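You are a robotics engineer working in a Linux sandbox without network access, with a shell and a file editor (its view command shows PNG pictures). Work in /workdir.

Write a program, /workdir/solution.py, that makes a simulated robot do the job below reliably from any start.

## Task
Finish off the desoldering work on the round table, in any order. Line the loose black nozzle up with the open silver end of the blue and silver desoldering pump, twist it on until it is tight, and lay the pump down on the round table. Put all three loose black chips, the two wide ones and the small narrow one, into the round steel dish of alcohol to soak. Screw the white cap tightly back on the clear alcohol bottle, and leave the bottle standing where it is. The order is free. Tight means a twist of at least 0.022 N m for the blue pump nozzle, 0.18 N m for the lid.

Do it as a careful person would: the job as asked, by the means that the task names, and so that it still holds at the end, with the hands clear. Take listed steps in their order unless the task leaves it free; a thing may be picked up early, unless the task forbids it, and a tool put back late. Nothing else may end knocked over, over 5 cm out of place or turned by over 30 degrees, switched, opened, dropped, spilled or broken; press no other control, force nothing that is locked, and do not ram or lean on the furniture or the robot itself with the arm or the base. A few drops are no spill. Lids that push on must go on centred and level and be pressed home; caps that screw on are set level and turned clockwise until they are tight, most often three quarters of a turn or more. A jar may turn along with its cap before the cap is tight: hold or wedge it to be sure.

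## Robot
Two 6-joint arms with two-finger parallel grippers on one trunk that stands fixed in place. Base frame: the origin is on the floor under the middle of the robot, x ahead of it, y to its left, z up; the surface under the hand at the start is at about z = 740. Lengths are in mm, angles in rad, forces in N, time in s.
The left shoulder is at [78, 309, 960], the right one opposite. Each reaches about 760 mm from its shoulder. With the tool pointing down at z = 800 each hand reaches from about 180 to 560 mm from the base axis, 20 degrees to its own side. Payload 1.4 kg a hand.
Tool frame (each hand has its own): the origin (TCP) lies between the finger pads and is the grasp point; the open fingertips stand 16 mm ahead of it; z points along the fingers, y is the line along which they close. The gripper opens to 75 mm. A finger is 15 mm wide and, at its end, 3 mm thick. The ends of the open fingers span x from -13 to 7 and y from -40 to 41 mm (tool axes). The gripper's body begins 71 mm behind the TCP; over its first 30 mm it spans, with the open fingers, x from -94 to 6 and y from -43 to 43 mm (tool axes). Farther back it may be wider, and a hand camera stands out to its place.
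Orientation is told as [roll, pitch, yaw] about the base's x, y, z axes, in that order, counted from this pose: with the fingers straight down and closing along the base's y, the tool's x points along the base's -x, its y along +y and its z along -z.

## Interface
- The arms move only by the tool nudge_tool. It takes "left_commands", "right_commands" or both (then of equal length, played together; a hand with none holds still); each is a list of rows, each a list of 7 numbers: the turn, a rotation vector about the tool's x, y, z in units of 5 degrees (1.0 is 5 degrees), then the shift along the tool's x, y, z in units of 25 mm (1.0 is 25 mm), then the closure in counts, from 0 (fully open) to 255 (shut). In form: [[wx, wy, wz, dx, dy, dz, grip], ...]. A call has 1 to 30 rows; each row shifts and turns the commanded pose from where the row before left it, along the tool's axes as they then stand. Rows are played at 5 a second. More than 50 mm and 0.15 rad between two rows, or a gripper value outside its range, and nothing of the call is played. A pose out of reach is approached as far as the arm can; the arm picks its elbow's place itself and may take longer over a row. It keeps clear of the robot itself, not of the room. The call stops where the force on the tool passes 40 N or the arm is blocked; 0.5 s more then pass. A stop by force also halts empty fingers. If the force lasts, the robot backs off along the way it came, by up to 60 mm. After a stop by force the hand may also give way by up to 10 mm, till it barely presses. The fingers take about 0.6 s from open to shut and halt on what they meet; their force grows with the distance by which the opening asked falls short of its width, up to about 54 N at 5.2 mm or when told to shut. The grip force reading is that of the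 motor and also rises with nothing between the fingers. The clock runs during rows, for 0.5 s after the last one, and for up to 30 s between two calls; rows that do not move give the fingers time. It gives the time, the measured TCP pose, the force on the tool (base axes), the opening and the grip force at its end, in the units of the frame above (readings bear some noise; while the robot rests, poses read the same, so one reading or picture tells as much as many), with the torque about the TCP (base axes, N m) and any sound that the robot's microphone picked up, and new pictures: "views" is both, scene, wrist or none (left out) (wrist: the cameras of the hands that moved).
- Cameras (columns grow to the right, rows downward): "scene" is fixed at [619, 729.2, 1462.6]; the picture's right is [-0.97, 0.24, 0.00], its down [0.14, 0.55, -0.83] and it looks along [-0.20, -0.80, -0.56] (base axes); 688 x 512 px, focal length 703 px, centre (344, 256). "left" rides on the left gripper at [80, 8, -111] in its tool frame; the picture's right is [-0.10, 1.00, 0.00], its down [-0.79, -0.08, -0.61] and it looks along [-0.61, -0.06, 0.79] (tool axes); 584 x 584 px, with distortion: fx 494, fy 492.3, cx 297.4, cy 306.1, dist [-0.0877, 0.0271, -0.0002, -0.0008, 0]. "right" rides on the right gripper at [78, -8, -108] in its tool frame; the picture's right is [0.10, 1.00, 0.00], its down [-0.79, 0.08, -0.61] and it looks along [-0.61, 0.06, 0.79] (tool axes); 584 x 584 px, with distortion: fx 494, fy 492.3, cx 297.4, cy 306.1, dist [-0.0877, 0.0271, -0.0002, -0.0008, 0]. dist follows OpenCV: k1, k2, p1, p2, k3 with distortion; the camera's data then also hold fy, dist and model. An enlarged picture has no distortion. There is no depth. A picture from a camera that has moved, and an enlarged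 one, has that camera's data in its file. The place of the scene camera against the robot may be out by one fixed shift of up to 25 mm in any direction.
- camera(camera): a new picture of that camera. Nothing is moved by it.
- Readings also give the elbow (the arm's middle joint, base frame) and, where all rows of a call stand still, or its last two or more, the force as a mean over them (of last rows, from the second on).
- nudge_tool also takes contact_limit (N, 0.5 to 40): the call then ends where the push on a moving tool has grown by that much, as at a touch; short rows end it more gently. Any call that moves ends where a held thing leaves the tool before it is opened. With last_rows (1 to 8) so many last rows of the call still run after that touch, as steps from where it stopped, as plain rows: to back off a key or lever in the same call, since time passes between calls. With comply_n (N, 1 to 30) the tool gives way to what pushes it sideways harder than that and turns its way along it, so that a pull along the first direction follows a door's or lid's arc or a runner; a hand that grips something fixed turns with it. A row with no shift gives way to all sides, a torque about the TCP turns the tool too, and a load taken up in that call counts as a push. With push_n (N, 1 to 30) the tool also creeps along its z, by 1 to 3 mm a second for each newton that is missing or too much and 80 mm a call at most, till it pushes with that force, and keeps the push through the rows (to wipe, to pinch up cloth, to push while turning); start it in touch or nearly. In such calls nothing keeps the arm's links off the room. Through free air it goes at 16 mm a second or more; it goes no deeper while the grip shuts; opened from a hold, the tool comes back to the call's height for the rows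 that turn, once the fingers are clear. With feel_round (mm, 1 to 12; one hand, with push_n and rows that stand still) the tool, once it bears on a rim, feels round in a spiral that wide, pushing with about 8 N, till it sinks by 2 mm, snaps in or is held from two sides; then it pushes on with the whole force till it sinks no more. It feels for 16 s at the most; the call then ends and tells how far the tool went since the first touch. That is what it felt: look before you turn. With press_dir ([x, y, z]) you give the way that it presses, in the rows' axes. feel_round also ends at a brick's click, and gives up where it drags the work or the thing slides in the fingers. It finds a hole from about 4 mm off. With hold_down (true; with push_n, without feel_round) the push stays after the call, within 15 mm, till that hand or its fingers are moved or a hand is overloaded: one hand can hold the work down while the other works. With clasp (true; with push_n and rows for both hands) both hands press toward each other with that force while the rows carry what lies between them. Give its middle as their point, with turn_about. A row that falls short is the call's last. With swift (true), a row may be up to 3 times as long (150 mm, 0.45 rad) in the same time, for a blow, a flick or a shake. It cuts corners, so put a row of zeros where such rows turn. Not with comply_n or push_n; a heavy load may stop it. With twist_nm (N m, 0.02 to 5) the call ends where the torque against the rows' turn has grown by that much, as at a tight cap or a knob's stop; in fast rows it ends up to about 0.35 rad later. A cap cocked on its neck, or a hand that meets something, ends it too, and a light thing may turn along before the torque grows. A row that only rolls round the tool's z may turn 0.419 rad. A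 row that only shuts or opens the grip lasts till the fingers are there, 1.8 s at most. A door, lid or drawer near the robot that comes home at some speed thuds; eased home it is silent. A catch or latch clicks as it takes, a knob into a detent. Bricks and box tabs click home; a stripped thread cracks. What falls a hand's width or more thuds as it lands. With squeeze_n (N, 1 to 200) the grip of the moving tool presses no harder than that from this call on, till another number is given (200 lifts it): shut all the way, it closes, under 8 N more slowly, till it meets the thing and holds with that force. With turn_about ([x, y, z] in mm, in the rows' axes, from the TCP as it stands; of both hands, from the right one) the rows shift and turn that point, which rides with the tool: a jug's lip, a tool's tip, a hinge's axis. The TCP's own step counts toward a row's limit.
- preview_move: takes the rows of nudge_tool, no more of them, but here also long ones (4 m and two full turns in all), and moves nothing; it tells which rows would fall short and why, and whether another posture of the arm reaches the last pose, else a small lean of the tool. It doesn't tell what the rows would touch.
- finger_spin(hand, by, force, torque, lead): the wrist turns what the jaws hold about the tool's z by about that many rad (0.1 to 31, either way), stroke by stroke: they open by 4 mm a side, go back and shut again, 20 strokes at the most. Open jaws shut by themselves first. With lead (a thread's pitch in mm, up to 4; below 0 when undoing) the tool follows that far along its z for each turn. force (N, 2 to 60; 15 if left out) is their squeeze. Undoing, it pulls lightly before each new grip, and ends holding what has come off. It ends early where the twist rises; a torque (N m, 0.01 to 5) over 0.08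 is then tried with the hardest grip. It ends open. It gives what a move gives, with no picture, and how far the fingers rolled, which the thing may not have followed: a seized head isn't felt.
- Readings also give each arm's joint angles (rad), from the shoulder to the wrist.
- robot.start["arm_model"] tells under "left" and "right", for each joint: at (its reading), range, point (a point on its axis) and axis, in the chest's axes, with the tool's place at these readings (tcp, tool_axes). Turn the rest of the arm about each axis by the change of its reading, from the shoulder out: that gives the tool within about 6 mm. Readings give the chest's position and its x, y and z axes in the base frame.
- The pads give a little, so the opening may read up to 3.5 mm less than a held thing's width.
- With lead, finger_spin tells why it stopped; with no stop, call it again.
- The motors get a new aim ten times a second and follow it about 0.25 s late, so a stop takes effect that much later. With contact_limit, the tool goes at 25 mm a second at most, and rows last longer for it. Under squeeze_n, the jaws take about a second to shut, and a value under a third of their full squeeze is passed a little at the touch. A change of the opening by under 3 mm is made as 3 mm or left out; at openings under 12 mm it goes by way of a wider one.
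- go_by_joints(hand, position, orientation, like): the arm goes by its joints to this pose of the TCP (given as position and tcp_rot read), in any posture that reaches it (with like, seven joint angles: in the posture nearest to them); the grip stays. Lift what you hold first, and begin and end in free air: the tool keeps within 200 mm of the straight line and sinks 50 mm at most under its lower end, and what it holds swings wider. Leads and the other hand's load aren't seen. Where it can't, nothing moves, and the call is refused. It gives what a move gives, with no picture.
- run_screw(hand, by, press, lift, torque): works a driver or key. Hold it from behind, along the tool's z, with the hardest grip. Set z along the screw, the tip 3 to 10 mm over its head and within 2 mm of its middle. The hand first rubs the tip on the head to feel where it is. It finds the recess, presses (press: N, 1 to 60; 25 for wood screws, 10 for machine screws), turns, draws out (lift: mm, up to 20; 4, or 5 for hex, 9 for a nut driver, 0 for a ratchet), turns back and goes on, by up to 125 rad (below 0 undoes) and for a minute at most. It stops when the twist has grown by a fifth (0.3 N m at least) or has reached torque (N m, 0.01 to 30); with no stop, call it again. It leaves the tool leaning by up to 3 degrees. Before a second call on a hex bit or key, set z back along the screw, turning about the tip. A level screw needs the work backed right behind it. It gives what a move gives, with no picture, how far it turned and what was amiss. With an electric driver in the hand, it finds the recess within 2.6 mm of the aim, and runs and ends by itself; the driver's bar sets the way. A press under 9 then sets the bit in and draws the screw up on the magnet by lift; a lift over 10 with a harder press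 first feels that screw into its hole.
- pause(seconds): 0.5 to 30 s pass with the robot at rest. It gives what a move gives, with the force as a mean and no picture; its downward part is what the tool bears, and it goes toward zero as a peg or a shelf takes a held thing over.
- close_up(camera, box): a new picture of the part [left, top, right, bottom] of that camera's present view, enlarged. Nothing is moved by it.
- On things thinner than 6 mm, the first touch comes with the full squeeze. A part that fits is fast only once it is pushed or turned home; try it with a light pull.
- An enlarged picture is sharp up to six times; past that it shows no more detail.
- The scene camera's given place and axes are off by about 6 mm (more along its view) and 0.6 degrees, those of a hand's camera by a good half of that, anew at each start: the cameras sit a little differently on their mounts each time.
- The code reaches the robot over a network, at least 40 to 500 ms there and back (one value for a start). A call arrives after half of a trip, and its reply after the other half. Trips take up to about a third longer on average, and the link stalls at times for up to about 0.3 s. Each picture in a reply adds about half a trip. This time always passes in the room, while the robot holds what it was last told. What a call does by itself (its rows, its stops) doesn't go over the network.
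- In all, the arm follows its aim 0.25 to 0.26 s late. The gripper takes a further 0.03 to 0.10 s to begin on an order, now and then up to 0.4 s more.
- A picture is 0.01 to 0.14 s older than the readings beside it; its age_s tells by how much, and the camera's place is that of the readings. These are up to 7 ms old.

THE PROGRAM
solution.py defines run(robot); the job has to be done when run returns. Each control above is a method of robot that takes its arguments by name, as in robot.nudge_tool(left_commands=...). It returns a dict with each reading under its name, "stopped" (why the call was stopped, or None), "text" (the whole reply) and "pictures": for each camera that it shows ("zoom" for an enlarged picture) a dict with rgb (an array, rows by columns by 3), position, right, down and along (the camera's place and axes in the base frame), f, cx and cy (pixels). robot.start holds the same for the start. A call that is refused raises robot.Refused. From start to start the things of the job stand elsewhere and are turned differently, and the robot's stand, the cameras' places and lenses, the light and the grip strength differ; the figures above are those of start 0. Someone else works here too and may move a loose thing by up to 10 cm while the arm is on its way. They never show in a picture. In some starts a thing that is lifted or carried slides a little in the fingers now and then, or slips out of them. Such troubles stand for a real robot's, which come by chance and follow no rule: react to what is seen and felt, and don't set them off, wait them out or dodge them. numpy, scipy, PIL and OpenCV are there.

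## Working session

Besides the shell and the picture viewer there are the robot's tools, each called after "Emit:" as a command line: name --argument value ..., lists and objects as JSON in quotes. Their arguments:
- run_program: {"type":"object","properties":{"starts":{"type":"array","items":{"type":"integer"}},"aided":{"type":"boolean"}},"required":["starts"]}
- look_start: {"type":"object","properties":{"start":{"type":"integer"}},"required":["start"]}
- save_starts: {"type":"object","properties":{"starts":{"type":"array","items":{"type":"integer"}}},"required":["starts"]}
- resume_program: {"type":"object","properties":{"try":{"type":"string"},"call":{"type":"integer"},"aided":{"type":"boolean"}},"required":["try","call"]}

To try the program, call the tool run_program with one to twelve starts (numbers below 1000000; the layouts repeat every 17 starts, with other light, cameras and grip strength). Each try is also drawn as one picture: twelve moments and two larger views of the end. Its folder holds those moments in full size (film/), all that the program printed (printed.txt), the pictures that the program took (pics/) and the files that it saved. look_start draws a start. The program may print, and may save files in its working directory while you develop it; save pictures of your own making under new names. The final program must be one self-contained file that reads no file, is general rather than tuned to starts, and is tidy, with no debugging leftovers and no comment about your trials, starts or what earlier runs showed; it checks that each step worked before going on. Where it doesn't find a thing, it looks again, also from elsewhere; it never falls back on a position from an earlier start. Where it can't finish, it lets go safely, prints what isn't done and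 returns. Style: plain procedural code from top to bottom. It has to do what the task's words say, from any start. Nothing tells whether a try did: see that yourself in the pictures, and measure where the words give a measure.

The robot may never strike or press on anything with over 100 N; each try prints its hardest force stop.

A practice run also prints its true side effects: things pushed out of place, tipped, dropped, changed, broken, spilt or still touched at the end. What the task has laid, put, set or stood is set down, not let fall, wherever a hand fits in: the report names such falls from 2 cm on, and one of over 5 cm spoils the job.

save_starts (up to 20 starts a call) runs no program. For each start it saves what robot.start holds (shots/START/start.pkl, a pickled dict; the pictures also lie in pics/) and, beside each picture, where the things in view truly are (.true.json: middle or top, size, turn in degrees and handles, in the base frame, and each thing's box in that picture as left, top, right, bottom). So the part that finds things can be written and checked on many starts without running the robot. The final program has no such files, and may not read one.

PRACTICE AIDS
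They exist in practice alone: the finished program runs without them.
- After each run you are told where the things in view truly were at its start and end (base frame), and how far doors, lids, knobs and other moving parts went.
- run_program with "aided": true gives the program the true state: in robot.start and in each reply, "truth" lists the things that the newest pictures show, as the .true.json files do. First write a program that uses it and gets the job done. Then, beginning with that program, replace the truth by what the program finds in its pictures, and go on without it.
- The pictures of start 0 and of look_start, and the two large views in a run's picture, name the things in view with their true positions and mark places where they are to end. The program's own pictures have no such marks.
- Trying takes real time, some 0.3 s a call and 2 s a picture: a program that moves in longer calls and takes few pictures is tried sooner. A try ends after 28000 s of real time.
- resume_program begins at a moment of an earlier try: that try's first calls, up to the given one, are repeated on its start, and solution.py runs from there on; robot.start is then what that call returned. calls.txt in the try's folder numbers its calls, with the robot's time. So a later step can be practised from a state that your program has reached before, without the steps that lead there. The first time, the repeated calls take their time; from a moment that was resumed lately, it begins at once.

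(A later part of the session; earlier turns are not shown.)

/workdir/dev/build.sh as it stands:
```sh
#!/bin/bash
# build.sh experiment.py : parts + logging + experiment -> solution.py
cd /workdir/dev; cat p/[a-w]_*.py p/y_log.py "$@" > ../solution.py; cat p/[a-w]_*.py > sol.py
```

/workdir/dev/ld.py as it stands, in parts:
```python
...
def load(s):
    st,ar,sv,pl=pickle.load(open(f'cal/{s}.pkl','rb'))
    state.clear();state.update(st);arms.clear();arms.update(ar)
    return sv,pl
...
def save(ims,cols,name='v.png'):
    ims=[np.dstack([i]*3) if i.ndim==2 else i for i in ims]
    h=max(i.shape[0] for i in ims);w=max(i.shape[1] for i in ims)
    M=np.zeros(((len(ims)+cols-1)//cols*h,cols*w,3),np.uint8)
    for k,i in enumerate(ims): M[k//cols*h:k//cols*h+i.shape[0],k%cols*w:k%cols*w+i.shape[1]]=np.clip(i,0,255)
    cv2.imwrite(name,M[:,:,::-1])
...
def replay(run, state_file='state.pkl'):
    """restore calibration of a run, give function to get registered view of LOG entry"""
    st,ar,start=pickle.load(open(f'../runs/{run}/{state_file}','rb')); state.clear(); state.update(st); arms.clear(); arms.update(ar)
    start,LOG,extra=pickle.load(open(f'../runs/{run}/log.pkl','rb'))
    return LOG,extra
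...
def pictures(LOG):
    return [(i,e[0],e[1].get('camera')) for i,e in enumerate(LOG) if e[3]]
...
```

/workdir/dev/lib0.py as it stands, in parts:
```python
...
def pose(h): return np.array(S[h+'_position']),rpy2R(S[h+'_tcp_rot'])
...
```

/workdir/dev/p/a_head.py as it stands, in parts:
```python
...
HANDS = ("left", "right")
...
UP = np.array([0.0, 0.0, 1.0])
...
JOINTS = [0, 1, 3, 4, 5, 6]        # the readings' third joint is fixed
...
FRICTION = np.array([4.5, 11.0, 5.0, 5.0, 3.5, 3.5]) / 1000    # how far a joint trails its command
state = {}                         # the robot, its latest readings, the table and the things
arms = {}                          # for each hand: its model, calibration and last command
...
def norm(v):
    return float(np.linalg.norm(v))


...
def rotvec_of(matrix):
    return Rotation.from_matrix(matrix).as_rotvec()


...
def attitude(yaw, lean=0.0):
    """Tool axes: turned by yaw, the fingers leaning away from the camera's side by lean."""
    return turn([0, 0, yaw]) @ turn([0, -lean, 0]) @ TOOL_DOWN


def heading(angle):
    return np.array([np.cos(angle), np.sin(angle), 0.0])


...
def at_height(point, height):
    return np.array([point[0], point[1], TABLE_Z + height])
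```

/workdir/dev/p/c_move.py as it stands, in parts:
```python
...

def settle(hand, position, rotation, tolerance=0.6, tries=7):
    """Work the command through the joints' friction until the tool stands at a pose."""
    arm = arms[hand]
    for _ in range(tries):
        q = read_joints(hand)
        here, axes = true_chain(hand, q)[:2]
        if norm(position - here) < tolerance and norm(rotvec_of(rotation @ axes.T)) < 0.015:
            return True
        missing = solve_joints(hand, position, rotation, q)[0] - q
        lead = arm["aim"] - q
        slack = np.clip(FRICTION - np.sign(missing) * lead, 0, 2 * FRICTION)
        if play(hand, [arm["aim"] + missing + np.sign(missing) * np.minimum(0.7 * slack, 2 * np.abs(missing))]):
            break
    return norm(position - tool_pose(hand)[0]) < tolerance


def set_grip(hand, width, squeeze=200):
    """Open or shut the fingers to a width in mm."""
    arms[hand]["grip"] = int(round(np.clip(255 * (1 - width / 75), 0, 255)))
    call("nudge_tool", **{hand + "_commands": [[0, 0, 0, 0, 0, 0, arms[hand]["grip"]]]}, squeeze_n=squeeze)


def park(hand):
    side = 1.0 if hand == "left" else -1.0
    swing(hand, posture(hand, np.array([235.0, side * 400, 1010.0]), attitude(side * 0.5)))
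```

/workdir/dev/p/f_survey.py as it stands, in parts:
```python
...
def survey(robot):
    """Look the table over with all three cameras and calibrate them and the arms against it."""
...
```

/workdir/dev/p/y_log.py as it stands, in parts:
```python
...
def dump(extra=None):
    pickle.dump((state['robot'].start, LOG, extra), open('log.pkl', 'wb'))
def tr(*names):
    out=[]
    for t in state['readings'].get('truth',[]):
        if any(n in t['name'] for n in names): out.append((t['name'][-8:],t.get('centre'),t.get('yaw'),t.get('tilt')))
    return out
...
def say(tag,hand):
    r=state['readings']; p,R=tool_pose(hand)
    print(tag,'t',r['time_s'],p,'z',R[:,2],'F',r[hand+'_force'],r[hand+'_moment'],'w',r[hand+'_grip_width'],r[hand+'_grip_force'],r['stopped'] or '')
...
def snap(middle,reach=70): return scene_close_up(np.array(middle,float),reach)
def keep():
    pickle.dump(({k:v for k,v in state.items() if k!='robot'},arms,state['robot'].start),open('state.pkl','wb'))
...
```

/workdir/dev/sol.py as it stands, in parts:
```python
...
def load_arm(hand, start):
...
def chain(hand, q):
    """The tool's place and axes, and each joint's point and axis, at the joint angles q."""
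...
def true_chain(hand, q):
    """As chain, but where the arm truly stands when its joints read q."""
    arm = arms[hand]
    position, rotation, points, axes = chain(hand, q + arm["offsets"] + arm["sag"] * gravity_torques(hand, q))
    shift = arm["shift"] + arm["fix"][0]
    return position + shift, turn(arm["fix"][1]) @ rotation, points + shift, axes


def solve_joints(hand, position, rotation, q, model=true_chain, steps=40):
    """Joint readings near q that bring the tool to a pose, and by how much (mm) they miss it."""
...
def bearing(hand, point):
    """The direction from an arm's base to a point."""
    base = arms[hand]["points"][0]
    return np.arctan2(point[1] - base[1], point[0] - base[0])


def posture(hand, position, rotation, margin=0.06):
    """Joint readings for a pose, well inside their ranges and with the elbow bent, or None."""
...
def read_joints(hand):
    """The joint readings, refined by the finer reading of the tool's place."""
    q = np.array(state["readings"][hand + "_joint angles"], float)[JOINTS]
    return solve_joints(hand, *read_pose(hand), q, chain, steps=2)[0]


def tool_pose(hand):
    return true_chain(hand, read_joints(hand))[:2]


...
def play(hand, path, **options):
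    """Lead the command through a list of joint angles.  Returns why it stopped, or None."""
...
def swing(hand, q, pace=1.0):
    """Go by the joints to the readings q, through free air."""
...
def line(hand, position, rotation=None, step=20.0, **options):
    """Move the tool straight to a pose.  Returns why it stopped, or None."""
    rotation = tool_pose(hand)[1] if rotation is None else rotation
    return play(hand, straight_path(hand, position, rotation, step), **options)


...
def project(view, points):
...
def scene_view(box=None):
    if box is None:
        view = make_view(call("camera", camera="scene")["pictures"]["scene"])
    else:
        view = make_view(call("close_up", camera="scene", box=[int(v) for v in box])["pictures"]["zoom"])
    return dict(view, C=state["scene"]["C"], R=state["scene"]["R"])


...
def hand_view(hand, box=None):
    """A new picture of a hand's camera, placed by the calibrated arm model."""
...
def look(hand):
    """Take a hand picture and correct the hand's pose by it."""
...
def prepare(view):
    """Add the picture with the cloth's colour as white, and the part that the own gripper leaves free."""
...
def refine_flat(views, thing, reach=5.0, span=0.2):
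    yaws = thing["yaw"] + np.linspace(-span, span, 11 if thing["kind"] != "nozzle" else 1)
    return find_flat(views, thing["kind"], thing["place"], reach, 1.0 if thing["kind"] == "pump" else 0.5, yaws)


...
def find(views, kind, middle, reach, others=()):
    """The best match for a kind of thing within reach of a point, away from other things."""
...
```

View /workdir/dev/v.png

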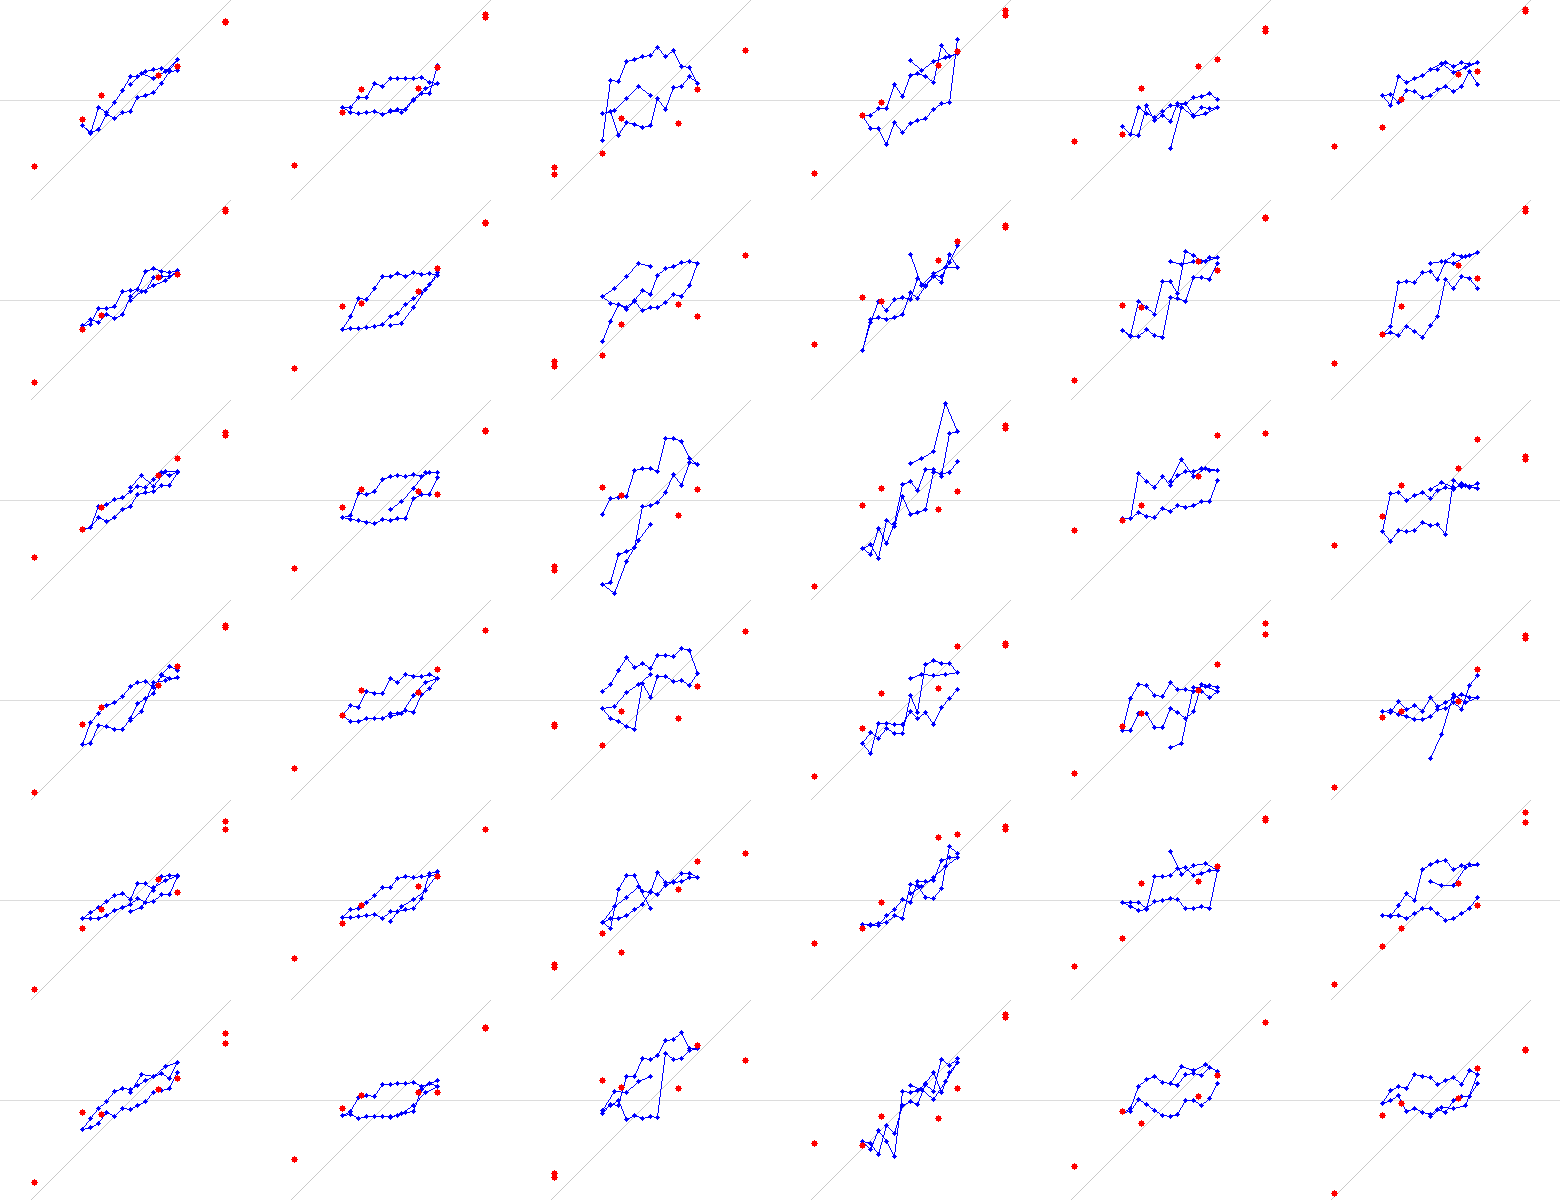

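```bash
cd /workdir/dev; cat > t25.py <<'EOF'
from ld import *
for run in ('012_start14',):
    start,LOG,D=pickle.load(open(f'../runs/{run}/log.pkl','rb'))
    state.update(readings=dict(start))
    for h in HANDS: load_arm(h,start)
    for k,(h,sl) in enumerate((('left',slice(1,37)),('right',slice(38,74)))):
        q0=None
        for i,e in enumerate(LOG[sl]):
            state['readings'].update(e[2]); r=e[2]
            q=np.array(r[h+'_joint angles'])[JOINTS]; p=np.array(r[h+'_position'])
            if q0 is None: q0=q;p0=p
            print((D[k][i][0]*1000).round(0),((q-q0)*1000).round(1),p-p0,p-chain(h,q)[0],r[h+'_force'])
EOF
python3 t25.py | head -56
```

```text
[0. 0. 0. 0. 0. 0.] [0. 0. 0. 0. 0. 0.] [0. 0. 0.] [-0.18  0.37 -0.39] [-4.1, 1.3, -1.6]
[ 2.  6. -3.  3.  2.  2.] [2. 2. 0. 0. 7. 0.] [ 0.1  0.2 -0.2] [-0.2   0.16  0.17] [-4.1, 1.0, -1.1]
[ 5. 12. -6.  6.  4.  4.] [2. 7. 0. 0. 7. 0.] [ 0.3  0.4 -1.9] [-0.02  0.36  0.24] [-1.9, 0.8, -0.9]
[ 7. 18. -8.  8.  6.  6.] [ 2. 12. -4.  2.  7.  0.] [ 0.6 -0.2 -3.1] [-0.2  -0.11 -0.21] [-1.9, 0.3, 0.1]
[ 10.  24. -11.  11.   8.   8.] [ 5. 14. -4.  2.  7.  0.] [ 0.4 -1.  -3.9] [-0.09  0.17 -0.3 ] [2.9, 0.2, 1.9]
[ 8. 20. -9.  9.  6.  6.] [ 2. 15. -4.  2.  7.  0.] [ 0.7 -0.2 -4.1] [-0.1  -0.11 -0.14] [-3.1, 0.4, -1.2]
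[ 7. 16. -7.  7.  5.  5.] [ 4. 17. -9.  4.  7.  0.] [ 1.3 -0.5 -3.7] [ 0.   0.5 -0.3] [-4.9, 1.7, -2.2]
[ 5. 12. -6.  6.  4.  4.] [ 4. 17. -6. -3.  7.  0.] [ 2.6 -1.  -4.2] [ 0.35  0.26 -0.06] [1.9, -0.7, 1.4]
[ 3.  8. -4.  4.  3.  3.] [ 2. 17. -6. -3.  7.  0.] [ 2.5 -0.5 -4.1] [0.04 0.04 0.04] [1.6, -1.1, -0.3]
[ 2.  4. -2.  2.  1.  1.] [ 0. 15. -6. -3.  7.  0.] [ 2.6 -0.1 -3.9] [-0.06 -0.29 -0.47] [4.2, 0.1, 1.9]
[0. 0. 0. 0. 0. 0.] [ 0. 15. -6. -3.  7.  0.] [ 2.6 -0.1 -4. ] [-0.06 -0.29 -0.57] [2.9, -1.1, 1.0]
[-2. -4.  2. -2. -1. -1.] [-2. 14.  0. -7.  5. -1.] [ 2.5  0.9 -4.1] [0.2  0.15 0.48] [3.5, -1.9, 1.9]
[-3. -8.  4. -4. -3. -3.] [-3. 14.  0. -7.  5. -3.] [ 2.7  1.7 -4. ] [0.32 0.5  0.58] [0.4, -0.8, -1.6]
[ -5. -12.   6.  -6.  -4.  -4.] [ -7.   7.   3. -12.   5.  -3.] [ 3.   2.5 -2.7] [-0.25 -0.03  0.14] [7.4, -2.9, 2.1]
[ -7. -16.   7.  -7.  -5.  -5.] [ -5.   7.   3. -10.   7.  -3.] [ 2.9  2.3 -2.9] [ 0.24  0.05 -0.04] [-0.4, -0.2, -2.3]
[ -8. -20.   9.  -9.  -6.  -6.] [-10.   3.   3. -12.   4.  -5.] [ 3.   3.8 -1.6] [-0.47  0.25 -0.19] [2.6, -1.6, 0.3]
[-10. -24.  11. -11.  -8.  -8.] [-10.   2.   3. -10.   4.  -5.] [ 3.3  3.2 -1.2] [ 0.31 -0.47 -0.14] [5.1, -1.5, 1.7]
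[ -8. -20.   9.  -9.  -6.  -6.] [-10.   0.   7. -14.   4.  -5.] [ 3.2  3.6 -1.2] [ 0.2  -0.07  0.16] [4.5, -1.3, 2.8]
[ -7. -16.   7.  -7.  -5.  -5.] [-10.   0.   7. -14.   4.  -5.] [ 3.1  3.4 -1.2] [ 0.1  -0.27  0.16] [2.6, -0.3, 0.8]
[ -5. -12.   6.  -6.  -4.  -4.] [ -7.   0.  10. -17.   7.  -5.] [ 3.   3.  -2.2] [ 0.17 -0.06 -0.06] [0.6, 0.2, 0.4]
[-3. -8.  4. -4. -3. -3.] [ -7.   0.  10. -14.   5.  -5.] [ 2.1  3.1 -2.1] [0.06 0.18 0.05] [-2.4, 1.0, -2.5]
[-2. -4.  2. -2. -1. -1.] [ -7.   0.  10. -14.   7.  -5.] [ 2.1  2.8 -2.1] [-0.02 -0.45  0.06] [0.5, -0.1, 0.5]
[0. 0. 0. 0. 0. 0.] [ -5.   0.  10. -14.   5.  -5.] [ 2.   2.6 -2.2] [ 0.16  0.4  -0.05] [-2.6, 0.6, -0.1]
[ 2.  4. -2.  2.  1.  1.] [ -3.   2.   8. -12.   9.  -3.] [ 1.7  2.  -2.5] [-0.13 -0.04 -0.13] [-6.4, 2.7, -2.4]
[ 3.  8. -4.  4.  3.  3.] [ -3.   2.   8. -12.   9.  -3.] [ 1.7  1.8 -2.4] [-0.13 -0.24 -0.03] [-3.5, 1.3, -1.1]
[ 5. 12. -6.  6.  4.  4.] [-3.  7.  7. -9.  9. -3.] [ 1.3  1.9 -3.9] [-0.07 -0.26  0.01] [-6.9, 2.5, -3.3]
[ 7. 16. -7.  7.  5.  5.] [ 0. 10.  1. -7.  9. -3.] [ 1.9  1.  -3.9] [-0.11  0.17 -0.46] [-1.3, 0.5, -0.1]
[ 8. 20. -9.  9.  6.  6.] [ 2. 10.  1. -7.  9. -1.] [ 1.6  0.1 -3.9] [-0.23  0.08 -0.46] [0.8, 1.2, 0.4]
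[ 10.  24. -11.  11.   8.   8.] [ 4. 24. -9.  5.  9. -1.] [ 1.3  0.  -5.6] [0.15 0.58 0.3 ] [-0.8, 0.9, 0.4]
[-10. -24.  11. -11.  -8.  -8.] [ -7.   0.   3. -14.   4. -10.] [3.4 2.7 0.1] [-0.18  0.15  0.42] [1.8, -2.0, -1.0]
[ 10.  24. -11.  11.   8.   8.] [  2.  24. -14.   5.  14.  -1.] [ 2.9  0.3 -4.5] [ 0.15 -0.34  0.15] [-7.8, 3.3, -3.1]
[ -6. -15.   7.  -7.  -5.  -5.] [ -3.  12.  -6. -10.  11.  -5.] [ 4.4  1.6 -2.2] [-0.34 -0.1   0.14] [2.6, -1.5, -0.5]
[ 6. 15. -7.  7.  5.  5.] [ 2. 12. -6.  0. 14. -1.] [ 1.9  1.1 -2.6] [-0.14  0.27 -0.19] [-6.3, 1.9, -2.9]
[-20. -48.  22. -22. -15. -15.] [-17. -26.   8. -24.   2. -14.] [5.1 6.  7.4] [-0.32  0.21 -0.37] [7.6, -2.8, 3.0]
[ 20.  48. -22.  22.  15.  15.] [ 12.  47. -16.  11.  19.   9.] [  1.   -2.3 -12.6] [-0.03  0.02 -0.24] [0.2, -0.1, 0.3]
[ 20.  48. -22.  22.  15.  15.] [ 12.  49. -16.  11.  19.   9.] [  1.1  -2.5 -12.7] [ 0.08 -0.18  0.37] [-2.5, 1.2, -1.5]
[0. 0. 0. 0. 0. 0.] [0. 0. 0. 0. 0. 0.] [0. 0. 0.] [0.3  0.21 0.17] [-2.7, -2.9, -0.8]
[ 2.  6. -3.  3.  2.  2.] [ 2.  1.  0. -7.  0.  0.] [ 0.9  1.5 -0.5] [ 0.17  0.14 -0.02] [-1.5, -0.8, 0.5]
[ 5. 12. -6.  6.  4.  4.] [ 4. 10. -4. -5.  0.  0.] [ 0.8  1.9 -2.5] [ 0.03 -0.38  0.1 ] [-2.3, -2.7, -0.8]
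[ 7. 18. -8.  8.  6.  6.] [ 4. 19. -6. -4.  0.  2.] [ 0.8  2.4 -5. ] [-0.12 -0.07  0.23] [-1.4, -0.9, -0.1]
[ 10.  24. -11.  11.   8.   8.] [ 5. 26. -9. -2.  0.  0.] [ 0.8  3.2 -7. ] [-0.2   0.32 -0.09] [-4.3, -2.6, -1.8]
[ 8. 20. -9.  9.  6.  6.] [ 5. 26. -9.  0.  0.  0.] [ 0.6  2.9 -6.9] [0.01 0.3  0.02] [-3.2, -2.6, -1.4]
[ 7. 16. -7.  7.  5.  5.] [ 5. 26. -9. -7.  0.  2.] [ 1.9  4.  -6.6] [-0.04  0.4   0.31] [4.2, 1.4, 1.6]
[ 5. 12. -6.  6.  4.  4.] [ 5. 26. -9. -7.  0.  2.] [ 1.8  4.  -6.8] [-0.14  0.4   0.11] [-2.3, -1.0, -0.7]
[ 3.  8. -4.  4.  3.  3.] [  5.  26. -11.  -7.   0.  -2.] [ 2.1  3.8 -6.5] [-0.4   0.01 -0.1 ] [2.1, 0.2, -0.4]
[ 2.  4. -2.  2.  1.  1.] [  2.  26. -11.  -7.  -5.  -2.] [ 2.4  3.5 -6.5] [-0.24 -0.06 -0.08] [0.9, 1.4, 0.8]
[0. 0. 0. 0. 0. 0.] [  2.  24.  -9. -12.  -4.  -2.] [ 3.4  3.8 -6.2] [ 0.06 -0.02  0.01] [2.8, 2.1, -0.1]
[-2. -4.  2. -2. -1. -1.] [  2.  24.  -9. -11.  -4.  -2.] [ 3.4  3.7 -6.1] [0.26 0.01 0.11] [1.9, 1.2, -0.7]
[-3. -8.  4. -4. -3. -3.] [ -2.  19.  -9. -11.  -9.  -4.] [ 3.4  3.3 -4.3] [-0.16  0.21  0.18] [3.1, 2.0, 1.0]
[ -5. -12.   6.  -6.  -4.  -4.] [ -2.  15.  -9. -12.  -7.  -4.] [ 3.7  3.1 -2.8] [-0.24  0.16  0.26] [3.8, 1.7, 0.7]
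[ -7. -16.   7.  -7.  -5.  -5.] [ -2.  15.  -9. -11.  -7.  -4.] [ 3.5  2.8 -2.8] [-0.23 -0.01  0.27] [0.5, 0.7, -0.8]
[ -8. -20.   9.  -9.  -6.  -6.] [ -5.   5.  -6. -14. -14. -11.] [ 4.4  2.6 -0.4] [ 0.47 -0.08 -0.06] [7.2, 5.8, 2.5]
[-10. -24.  11. -11.  -8.  -8.] [ -5.   0.  -2. -21. -12. -12.] [4.8 2.6 0.8] [ 0.05 -0.17  0.35] [6.1, 4.0, 1.7]
[ -8. -20.   9.  -9.  -6.  -6.] [ -5.   0.  -2. -14. -12. -12.] [2.9 2.1 0.3] [-0.42  0.27 -0.08] [-4.1, -1.9, -3.1]
[ -7. -16.   7.  -7.  -5.  -5.] [ -5.   0.  -2. -14. -12. -12.] [3.  1.9 0.4] [-0.32  0.07  0.02] [0.4, 0.4, 0.4]
[ -5. -12.   6.  -6.  -4.  -4.] [ -3.   0.  -2. -14. -12. -12.] [3.  2.4 0.4] [ 0.08 -0.05  0.02] [2.1, 1.1, -0.1]
```

```bash
cd /workdir/dev; cat > x6.py <<'EOF'
def correction(hand,position,rotation,wrist_tol=0.02):
    q=read_joints(hand); here,axes,points,ax=true_chain(hand,q)
    if norm(rotvec_of(rotation@axes.T))>wrist_tol: return solve_joints(hand,position,rotation,q)[0]-q,q
    J=np.cross(ax,here-points).T[:,:3]
    return np.r_[np.linalg.solve(J.T@J+400*np.eye(3),J.T@(position-here)),0,0,0],q
FR=np.array([4,13,7,4,3.5,3.5])/1000
def stepper(kind,hand,position,rotation):
    arm=arms[hand]
    if kind=='A':
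        q=read_joints(hand); m=solve_joints(hand,position,rotation,q)[0]-q
        slack=np.clip(FRICTION-np.sign(m)*(arm['aim']-q),0,2*FRICTION)
        return m+np.sign(m)*np.minimum(.7*slack,2*np.abs(m))
    m,q=correction(hand,position,rotation)
    slack=np.clip(FR-np.sign(m)*(arm['aim']-q),0,2*FR)
    if kind=='B': return m+np.sign(m)*np.minimum(.7*slack,2*np.abs(m))
    if kind=='C': return m
    if kind=='D': return .8*m+np.sign(m)*np.minimum(.5*slack,4*np.abs(m))
def run(robot):
    state.update(robot=robot, readings=dict(robot.start))
    for hand in HANDS: load_arm(hand, robot.start)
    rng=np.random.default_rng(0);E={}
    for h,P,lam in (('left',[420,200,960],.19),('right',[370,-100,960],.19)):
        P=np.array(P,float); R=attitude(bearing(h,P)+1.5,lam); swing(h,posture(h,P,R))
        for t in range(6):
            for kind in 'ABCD':
                line(h,P+[0,0,20],R); T=P+np.r_[rng.normal(0,2,2),0]; line(h,T,R); e=[]
                for i in range(7):
                    e.append(norm(T-tool_pose(h)[0])); play(h,[arms[h]['aim']+stepper(kind,h,T,R)])
                E.setdefault(kind,[]).append(e+[norm(T-tool_pose(h)[0])])
    for k,e in E.items():
        e=np.array(e); print(k,np.sqrt((e**2).mean(0)),'first<0.6',[int(np.argmax(np.r_[x<.6,True])) for x in e])
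EOF
./build.sh x6.py
```

```text
(no output)
```

Emit:
run_program --starts '[14,5]' --aided true

```text
start 14: the program ran to its end; ended at 463 s after 434 calls; force stops 0; side effects: none; picture: runs/013_start14/film.png
truly, at the start (base frame, mm): alcohol bottle middle [359.0, 146.0, 806.0], turned 79.0 degrees; salvaged KVM3618T driver chip middle [448.0, -232.0, 742.0], turned 119.0 degrees; wash dish middle [481.0, -99.0, 763.0], turned -45.0 degrees; salvaged KVM3618 driver chip middle [365.0, -86.0, 742.0], turned 135.0 degrees; logic chip middle [417.0, -20.0, 743.0], turned -144.0 degrees; blue desoldering pump middle [348.0, 21.0, 750.0], turned -52.0 degrees; round table top [495.0, 0.0, 740.0], turned -45.0 degrees; lid middle [255.0, 71.0, 748.0], turned -45.0 degrees; blue pump release button middle [360.0, 30.0, 761.0], slid to -0.0 (shut 0.0, open 2.0); blue pump plunger middle [399.0, 60.0, 753.0], slid to -0.0 (shut 0.0, open 26.0); blue pump nozzle middle [297.0, -85.0, 753.0], turned -45.0 degrees; newspaper middle [586.0, 100.0, 744.0], its own corners [[427.0, 76.0, 740.0], [454.0, 46.0, 740.0], [652.0, 227.0, 740.0], [626.0, 256.0, 740.0]], 57% lying open; blue soldering iron middle [588.0, -197.0, 755.0], turned -97.0 degrees; white pocket screwdriver middle [615.0, -75.0, 746.0], turned 174.0 degrees
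truly, at the end (base frame, mm): alcohol bottle middle [359.0, 146.0, 806.0], turned 79.0 degrees; salvaged KVM3618T driver chip middle [448.0, -232.0, 742.0], turned 119.0 degrees; wash dish middle [481.0, -99.0, 763.0], turned -45.0 degrees; salvaged KVM3618 driver chip middle [365.0, -86.0, 742.0], turned 135.0 degrees; logic chip middle [417.0, -20.0, 743.0], turned -144.0 degrees; blue desoldering pump middle [348.0, 21.0, 750.0], turned -52.0 degrees; round table top [495.0, 0.0, 740.0], turned -45.0 degrees; blue pump nozzle middle [297.0, -85.0, 753.0], turned -45.0 degrees; blue pump release button middle [360.0, 30.0, 761.0], slid to -0.0 (shut 0.0, open 2.0); blue pump plunger middle [399.0, 60.0, 753.0], slid to -0.0 (shut 0.0, open 26.0); newspaper middle [586.0, 100.0, 744.0], its own corners [[427.0, 76.0, 740.0], [454.0, 46.0, 740.0], [652.0, 227.0, 740.0], [626.0, 256.0, 740.0]], 57% lying open; lid middle [255.0, 71.0, 748.0], turned -45.0 degrees; white pocket screwdriver middle [615.0, -75.0, 746.0], turned 174.0 degrees; blue soldering iron middle [588.0, -197.0, 755.0], turned -97.0 degrees; set square middle [695.0, -33.0, 741.0], turned -45.0 degrees
truly, parts that move: blue pump release button slides from 0 (shut) to 2 (open) mm: -0 at the start, -0 to -0 on the way, -0 at the end; blue pump plunger slides from 0 (shut) to 26 (open) mm: -0 at the start, -0 to -0 on the way, -0 at the end
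A [3.62 1.34 1.74 1.19 1.16 0.97 0.99 1.11] first<0.6 [1, 8, 8, 5, 3, 1, 8, 4, 8, 8, 2, 6]
B [3.62 2.29 1.8  1.53 1.4  1.48 0.95 1.11] first<0.6 [1, 8, 5, 6, 8, 8, 8, 8, 8, 7, 6, 3]
C [2.86 1.26 1.21 1.29 1.26 1.41 1.03 1.14] first<0.6 [8, 8, 4, 0, 8, 8, 1, 3, 4, 8, 2, 8]
D [4.33 1.12 1.01 1.1  1.29 0.98 1.25 1.32] first<0.6 [1, 8, 3, 6, 2, 8, 6, 8, 2, 8, 1, 3]

start 5: the program ran to its end; ended at 372 s after 434 calls; force stops 0; side effects: none; picture: runs/013_start5/film.png
truly, at the start (base frame, mm): alcohol bottle middle [449.0, 230.0, 806.0], turned -18.0 degrees; salvaged KVM3618T driver chip middle [506.0, -222.0, 742.0], turned -103.0 degrees; wash dish middle [437.0, -18.0, 763.0], turned -132.0 degrees; salvaged KVM3618 driver chip middle [470.0, -181.0, 742.0], turned 121.0 degrees; logic chip middle [476.0, -128.0, 743.0], turned 124.0 degrees; blue desoldering pump middle [384.0, 56.0, 750.0], turned -52.0 degrees; round table top [530.0, 35.0, 740.0], turned -45.0 degrees; blue pump nozzle middle [332.0, -49.0, 753.0], turned -45.0 degrees; blue pump release button middle [395.0, 65.0, 761.0], slid to -0.0 (shut 0.0, open 2.0); lid middle [290.0, 106.0, 748.0], turned -45.0 degrees; blue pump plunger middle [434.0, 95.0, 753.0], slid to -0.0 (shut 0.0, open 26.0); blue soldering iron middle [624.0, -161.0, 755.0], turned -97.0 degrees; white pocket screwdriver middle [650.0, -39.0, 746.0], turned 174.0 degrees
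truly, at the end (base frame, mm): alcohol bottle middle [449.0, 230.0, 806.0], turned -18.0 degrees; salvaged KVM3618T driver chip middle [506.0, -222.0, 742.0], turned -103.0 degrees; wash dish middle [437.0, -18.0, 763.0], turned -132.0 degrees; salvaged KVM3618 driver chip middle [470.0, -181.0, 742.0], turned 121.0 degrees; logic chip middle [476.0, -128.0, 743.0], turned 124.0 degrees; blue desoldering pump middle [384.0, 56.0, 750.0], turned -52.0 degrees; round table top [530.0, 35.0, 740.0], turned -45.0 degrees; blue pump nozzle middle [332.0, -49.0, 753.0], turned -45.0 degrees; blue pump plunger middle [434.0, 95.0, 753.0], slid to -0.0 (shut 0.0, open 26.0); blue pump release button middle [395.0, 65.0, 761.0], slid to -0.0 (shut 0.0, open 2.0); lid middle [290.0, 106.0, 748.0], turned -45.0 degrees; newspaper middle [621.0, 135.0, 744.0], its own corners [[462.0, 112.0, 740.0], [489.0, 82.0, 740.0], [687.0, 262.0, 740.0], [661.0, 291.0, 740.0]], 57% lying open; blue soldering iron middle [624.0, -161.0, 755.0], turned -97.0 degrees; white pocket screwdriver middle [650.0, -39.0, 746.0], turned 174.0 degrees; set square middle [731.0, 3.0, 741.0], turned -45.0 degrees
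truly, parts that move: blue pump release button slides from 0 (shut) to 2 (open) mm: -0 at the start, -0 to -0 on the way, -0 at the end; blue pump plunger slides from 0 (shut) to 26 (open) mm: -0 at the start, -0 to -0 on the way, -0 at the end
A [3.46 1.72 1.83 1.62 1.2  1.2  1.26 1.14] first<0.6 [8, 8, 4, 5, 8, 8, 6, 1, 2, 4, 8, 8]
B [3.15 1.37 1.33 1.27 1.   1.1  1.1  0.72] first<0.6 [7, 8, 4, 6, 2, 8, 2, 6, 4, 8, 0, 4]
C [2.62 1.27 1.17 1.03 1.05 1.03 1.03 1.1 ] first<0.6 [8, 3, 7, 2, 8, 3, 8, 2, 7, 7, 6, 2]
D [3.62 1.35 1.66 1.48 1.33 0.95 1.03 1.05] first<0.6 [6, 7, 2, 5, 8, 8, 8, 8, 8, 8, 3, 6]
```

```bash
cd /workdir
cd dev; python3 - <<'EOF'
s=open('p/c_move.py').read()
old=s[s.index('def settle('):s.index('def set_grip(')]
s=s.replace(old,'''def settle(hand, position, rotation, tolerance=1.0, tries=6):
    """Work the command through the joints' friction until the tool stands at a pose."""
    for _ in range(tries):
        here, axes = tool_pose(hand)
        if norm(position - here) < tolerance and norm(rotvec_of(rotation @ axes.T)) < 0.02:
            return
        q = read_joints(hand)
        if play(hand, [arms[hand]["aim"] + solve_joints(hand, position, rotation, q)[0] - q]):
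            return


''')
open('p/c_move.py','w').write(s)
s=open('p/a_head.py').read()
s=''.join(l for l in s.splitlines(True) if not l.startswith('FRICTION'))
open('p/a_head.py','w').write(s)
EOF
cat > x7.py <<'EOF'
def zoom_on(hand,v,point,reach):
    c=project(v,point); r=reach*v['K'][0,0]/norm(point-v['C']); c=np.clip(c,r,584-r)
    z=hand_view(hand,[*(c-r),*(c+r)]); return prepare(dict(z,C=v['C'],R=v['R']))
def run(robot):
  Z={}
  try:
    V=survey(robot); mid=state['table']; F={}
    for k in ('dish','bottle','cap','pump','nozzle'): F[k]=find(V,k,mid,300,F.values())
    print(F); state['things']=F
    N=F['nozzle']['place']; h='right'; Z['noz']=[]
    for roll,lam in ((-1.2,.19),(0,.5),(1.2,.19),(0,.19)):
        R=attitude(bearing(h,N)+roll,lam); swing(h,posture(h,at_height(N,75),R)); v=look(h); Z['noz'].append(zoom_on(h,v,at_height(N,12),25))
    Z['noz'].append(prepare(snap(at_height(N,12),45)))
    set_grip(h,40); P=at_height(N,4.5)-R@[0.5,0,16]
    line(h,P+8*UP,R); look(h); settle(h,P,R); set_grip(h,0,15); say('noz',h); line(h,P+60*UP,R); v=look(h); Z['held']=[zoom_on(h,v,tool_pose(h)[0]-8*UP,25)]; Z['heldpose']=tool_pose(h)
    swing(h,posture(h,np.array([300,-220,980.]),attitude(1.2,.19)));  Z['held'].append(prepare(snap(tool_pose(h)[0],45))); park(h)
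    h='left'; pu=F['pump']; G=pu['place']-28*heading(pu['yaw']); R=attitude(pu['yaw']+np.pi)
    swing(h,posture(h,at_height(G,190),R)); set_grip(h,45); line(h,at_height(G,75),R); v=prepare(look(h)); p2=refine_flat([v],pu,span=.1); print(p2)
    P=at_height(G,18); line(h,P+8*UP,R); look(h); settle(h,P,R); set_grip(h,0,45); say('pump',h); Z['pumpheld']=[prepare(look(h))]
    line(h,at_height(G,195),R); Z['pumpheld'].append(prepare(look(h))); print(tr('pump'))
    S=np.array([370,-100,905.]); R=attitude(bearing(h,S)+.3,np.pi/2); q=posture(h,S,R); print(q,read_joints(h))
    swing(h,posture(h,S+[0,0,40],R),pace=.6); settle(h,S,R); say('up',h); hand_view(h); M=tool_pose(h)[0]+tool_pose(h)[1]@[-48.5,0,8]; print(M,tr('pump'))
    Z['M']=M; Z['mouth']=[prepare(snap(M,60))]; scene_view()
    h='right'
    for roll in (0,-1.3,1.3):
        R=attitude(bearing(h,M)+roll,.19); swing(h,posture(h,M+42*UP,R)); v=look(h); print('points' in v,arms[h]['fix']); Z['mouth'].append(zoom_on(h,v,M,35))
    Z['mouth'].append(prepare(snap(M,60))); print(tr('pump'))
    keep()
  finally: dump(Z)
EOF
./build.sh x7.py
```

```text
(no output)
```

Emit:
run_program --starts '[14]' --aided true

```text
start 14: the program ran to its end; ended at 160 s after 90 calls; force stops 0; side effects: pump is still touched; pump/cap is still touched; picture: runs/014_start14/film.png
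truly, at the start (base frame, mm): alcohol bottle middle [359.0, 146.0, 806.0], turned 79.0 degrees; salvaged KVM3618T driver chip middle [448.0, -232.0, 742.0], turned 119.0 degrees; wash dish middle [481.0, -99.0, 763.0], turned -45.0 degrees; salvaged KVM3618 driver chip middle [365.0, -86.0, 742.0], turned 135.0 degrees; logic chip middle [417.0, -20.0, 743.0], turned -144.0 degrees; blue desoldering pump middle [348.0, 21.0, 750.0], turned -52.0 degrees; round table top [495.0, 0.0, 740.0], turned -45.0 degrees; lid middle [255.0, 71.0, 748.0], turned -45.0 degrees; blue pump release button middle [360.0, 30.0, 761.0], slid to -0.0 (shut 0.0, open 2.0); blue pump plunger middle [399.0, 60.0, 753.0], slid to -0.0 (shut 0.0, open 26.0); blue pump nozzle middle [297.0, -85.0, 753.0], turned -45.0 degrees; newspaper middle [586.0, 100.0, 744.0], its own corners [[427.0, 76.0, 740.0], [454.0, 46.0, 740.0], [652.0, 227.0, 740.0], [626.0, 256.0, 740.0]], 57% lying open; blue soldering iron middle [588.0, -197.0, 755.0], turned -97.0 degrees; white pocket screwdriver middle [615.0, -75.0, 746.0], turned 174.0 degrees
truly, at the end (base frame, mm): alcohol bottle middle [359.0, 146.0, 806.0], turned 79.0 degrees; salvaged KVM3618T driver chip middle [448.0, -232.0, 742.0], turned 119.0 degrees; wash dish middle [481.0, -99.0, 763.0], turned -45.0 degrees; salvaged KVM3618 driver chip middle [365.0, -86.0, 742.0], turned 135.0 degrees; logic chip middle [417.0, -20.0, 743.0], turned -144.0 degrees; blue desoldering pump middle [381.0, -106.0, 873.0], turned 59.0 degrees; round table top [495.0, 0.0, 740.0], turned -45.0 degrees; blue pump nozzle middle [383.0, -107.0, 988.0], turned 16.0 degrees; blue pump release button middle [372.0, -100.0, 859.0], slid to -0.0 (shut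 0.0, open 2.0); blue pump plunger middle [379.0, -104.0, 810.0], slid to -0.0 (shut 0.0, open 26.0); lid middle [255.0, 71.0, 748.0], turned -45.0 degrees; white pocket screwdriver middle [615.0, -75.0, 746.0], turned 174.0 degrees; blue soldering iron middle [588.0, -197.0, 755.0], turned -97.0 degrees; newspaper middle [586.0, 100.0, 744.0], its own corners [[427.0, 76.0, 740.0], [454.0, 46.0, 740.0], [652.0, 227.0, 740.0], [626.0, 256.0, 740.0]], 57% lying open; set square middle [695.0, -33.0, 741.0], turned -45.0 degrees
truly, parts that move: blue pump release button slides from 0 (shut) to 2 (open) mm: -0 at the start, -0 to -0 on the way, -0 at the end; blue pump plunger slides from 0 (shut) to 26 (open) mm: -0 at the start, -0 to -0 on the way, -0 at the end
{'dish': {'kind': 'dish', 'place': array([474.58, -96.63, 740.  ]), 'yaw': 0.0, 'score': 0.7280924846346191}, 'bottle': {'kind': 'bottle', 'place': array([351.55, 146.28, 740.  ]), 'yaw': 0.0, 'score': 0.5215520803277618}, 'cap': {'kind': 'cap', 'place': array([247.51,  70.73, 740.  ]), 'yaw': 0.0, 'score': 0.8158495250464647}, 'pump': {'kind': 'pump', 'place': array([339.97,  23.13, 740.  ]), 'yaw': np.float64(0.6283185307179586), 'score': 0.656383752822876}, 'nozzle': {'kind': 'nozzle', 'place': array([290.19, -83.78, 740.  ]), 'yaw': np.float64(-0.2), 'score': 0.9014409780502319}}
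noz t 92.2 [289.67 -84.97 761.31] z [ 0.14  0.13 -0.98] F [-1.6, -1.6, 1.1] [0.0, 0.0, -0.03] w 19.4 15.1 
{'kind': 'pump', 'place': array([338.65,  21.12, 740.  ]), 'yaw': np.float64(0.6483185307179586), 'score': 0.4448489844799042}
pump t 122.7 [316.86   6.61 757.11] z [-0. -0. -1.] F [-0.8, 1.9, -0.1] [0.0, 0.0, 0.02] w 18.4 44.0 
[('ing pump', [345.0, 22.0, 918.0], -54.0, 90), ('p nozzle', [239.0, -397.0, 1002.0], -117.0, 11), ('e button', [356.0, 31.0, 929.0], None, None), (' plunger', [397.0, 59.0, 922.0], None, None)]
[ 1.07  0.6   2.33 -1.43  2.03 -0.01] [ 0.99  0.48  1.42  1.21  1.58 -1.57]
up t 142.1 [369.48 -99.61 904.13] z [ 0.82 -0.58 -0.  ] F [-1.4, 2.3, 1.4] [-0.06, 0.01, 0.02] w 18.0 43.7 
[ 376.   -104.4   952.61] [('ing pump', [381.0, -105.0, 873.0], 60.0, 1), ('p nozzle', [239.0, -397.0, 1002.0], -117.0, 11), ('e button', [372.0, -100.0, 859.0], None, None), (' plunger', [379.0, -103.0, 810.0], None, None)]
True (array([-0.5 , -0.26,  0.55]), array([ 0., -0.,  0.]))
True (array([-2.21,  0.26,  1.37]), array([0., 0., 0.]))
True (array([ 0.19, -0.82,  0.46]), array([-0.,  0., -0.]))
[('ing pump', [381.0, -106.0, 873.0], 59.0, 1), ('p nozzle', [383.0, -107.0, 988.0], 16.0, 1), ('e button', [372.0, -100.0, 859.0], None, None), (' plunger', [379.0, -104.0, 810.0], None, None)]
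```

```bash
cd /workdir/dev; cat > t26.py <<'EOF'
from ld import *
LOG,Z=replay('014_start14')
f=lambda v:np.clip((v['rgb']/255.)**.7*255,0,255)
ims=[f(v) for v in Z['noz']+Z['held']]+[f(Z['pumpheld'][1])]
save([cv2.resize(i,None,fx=.8,fy=.8,interpolation=cv2.INTER_AREA)[:467,:467] for i in ims],4,'m0.png')
save([f(v) for v in Z['mouth']]+[LOG[[i for i,n,c in pictures(LOG) if n=='camera' and c=='scene'][-1]][3]['scene']['rgb']],3,'m1.png')
EOF
python3 t26.py
```

```text
(no output)
```

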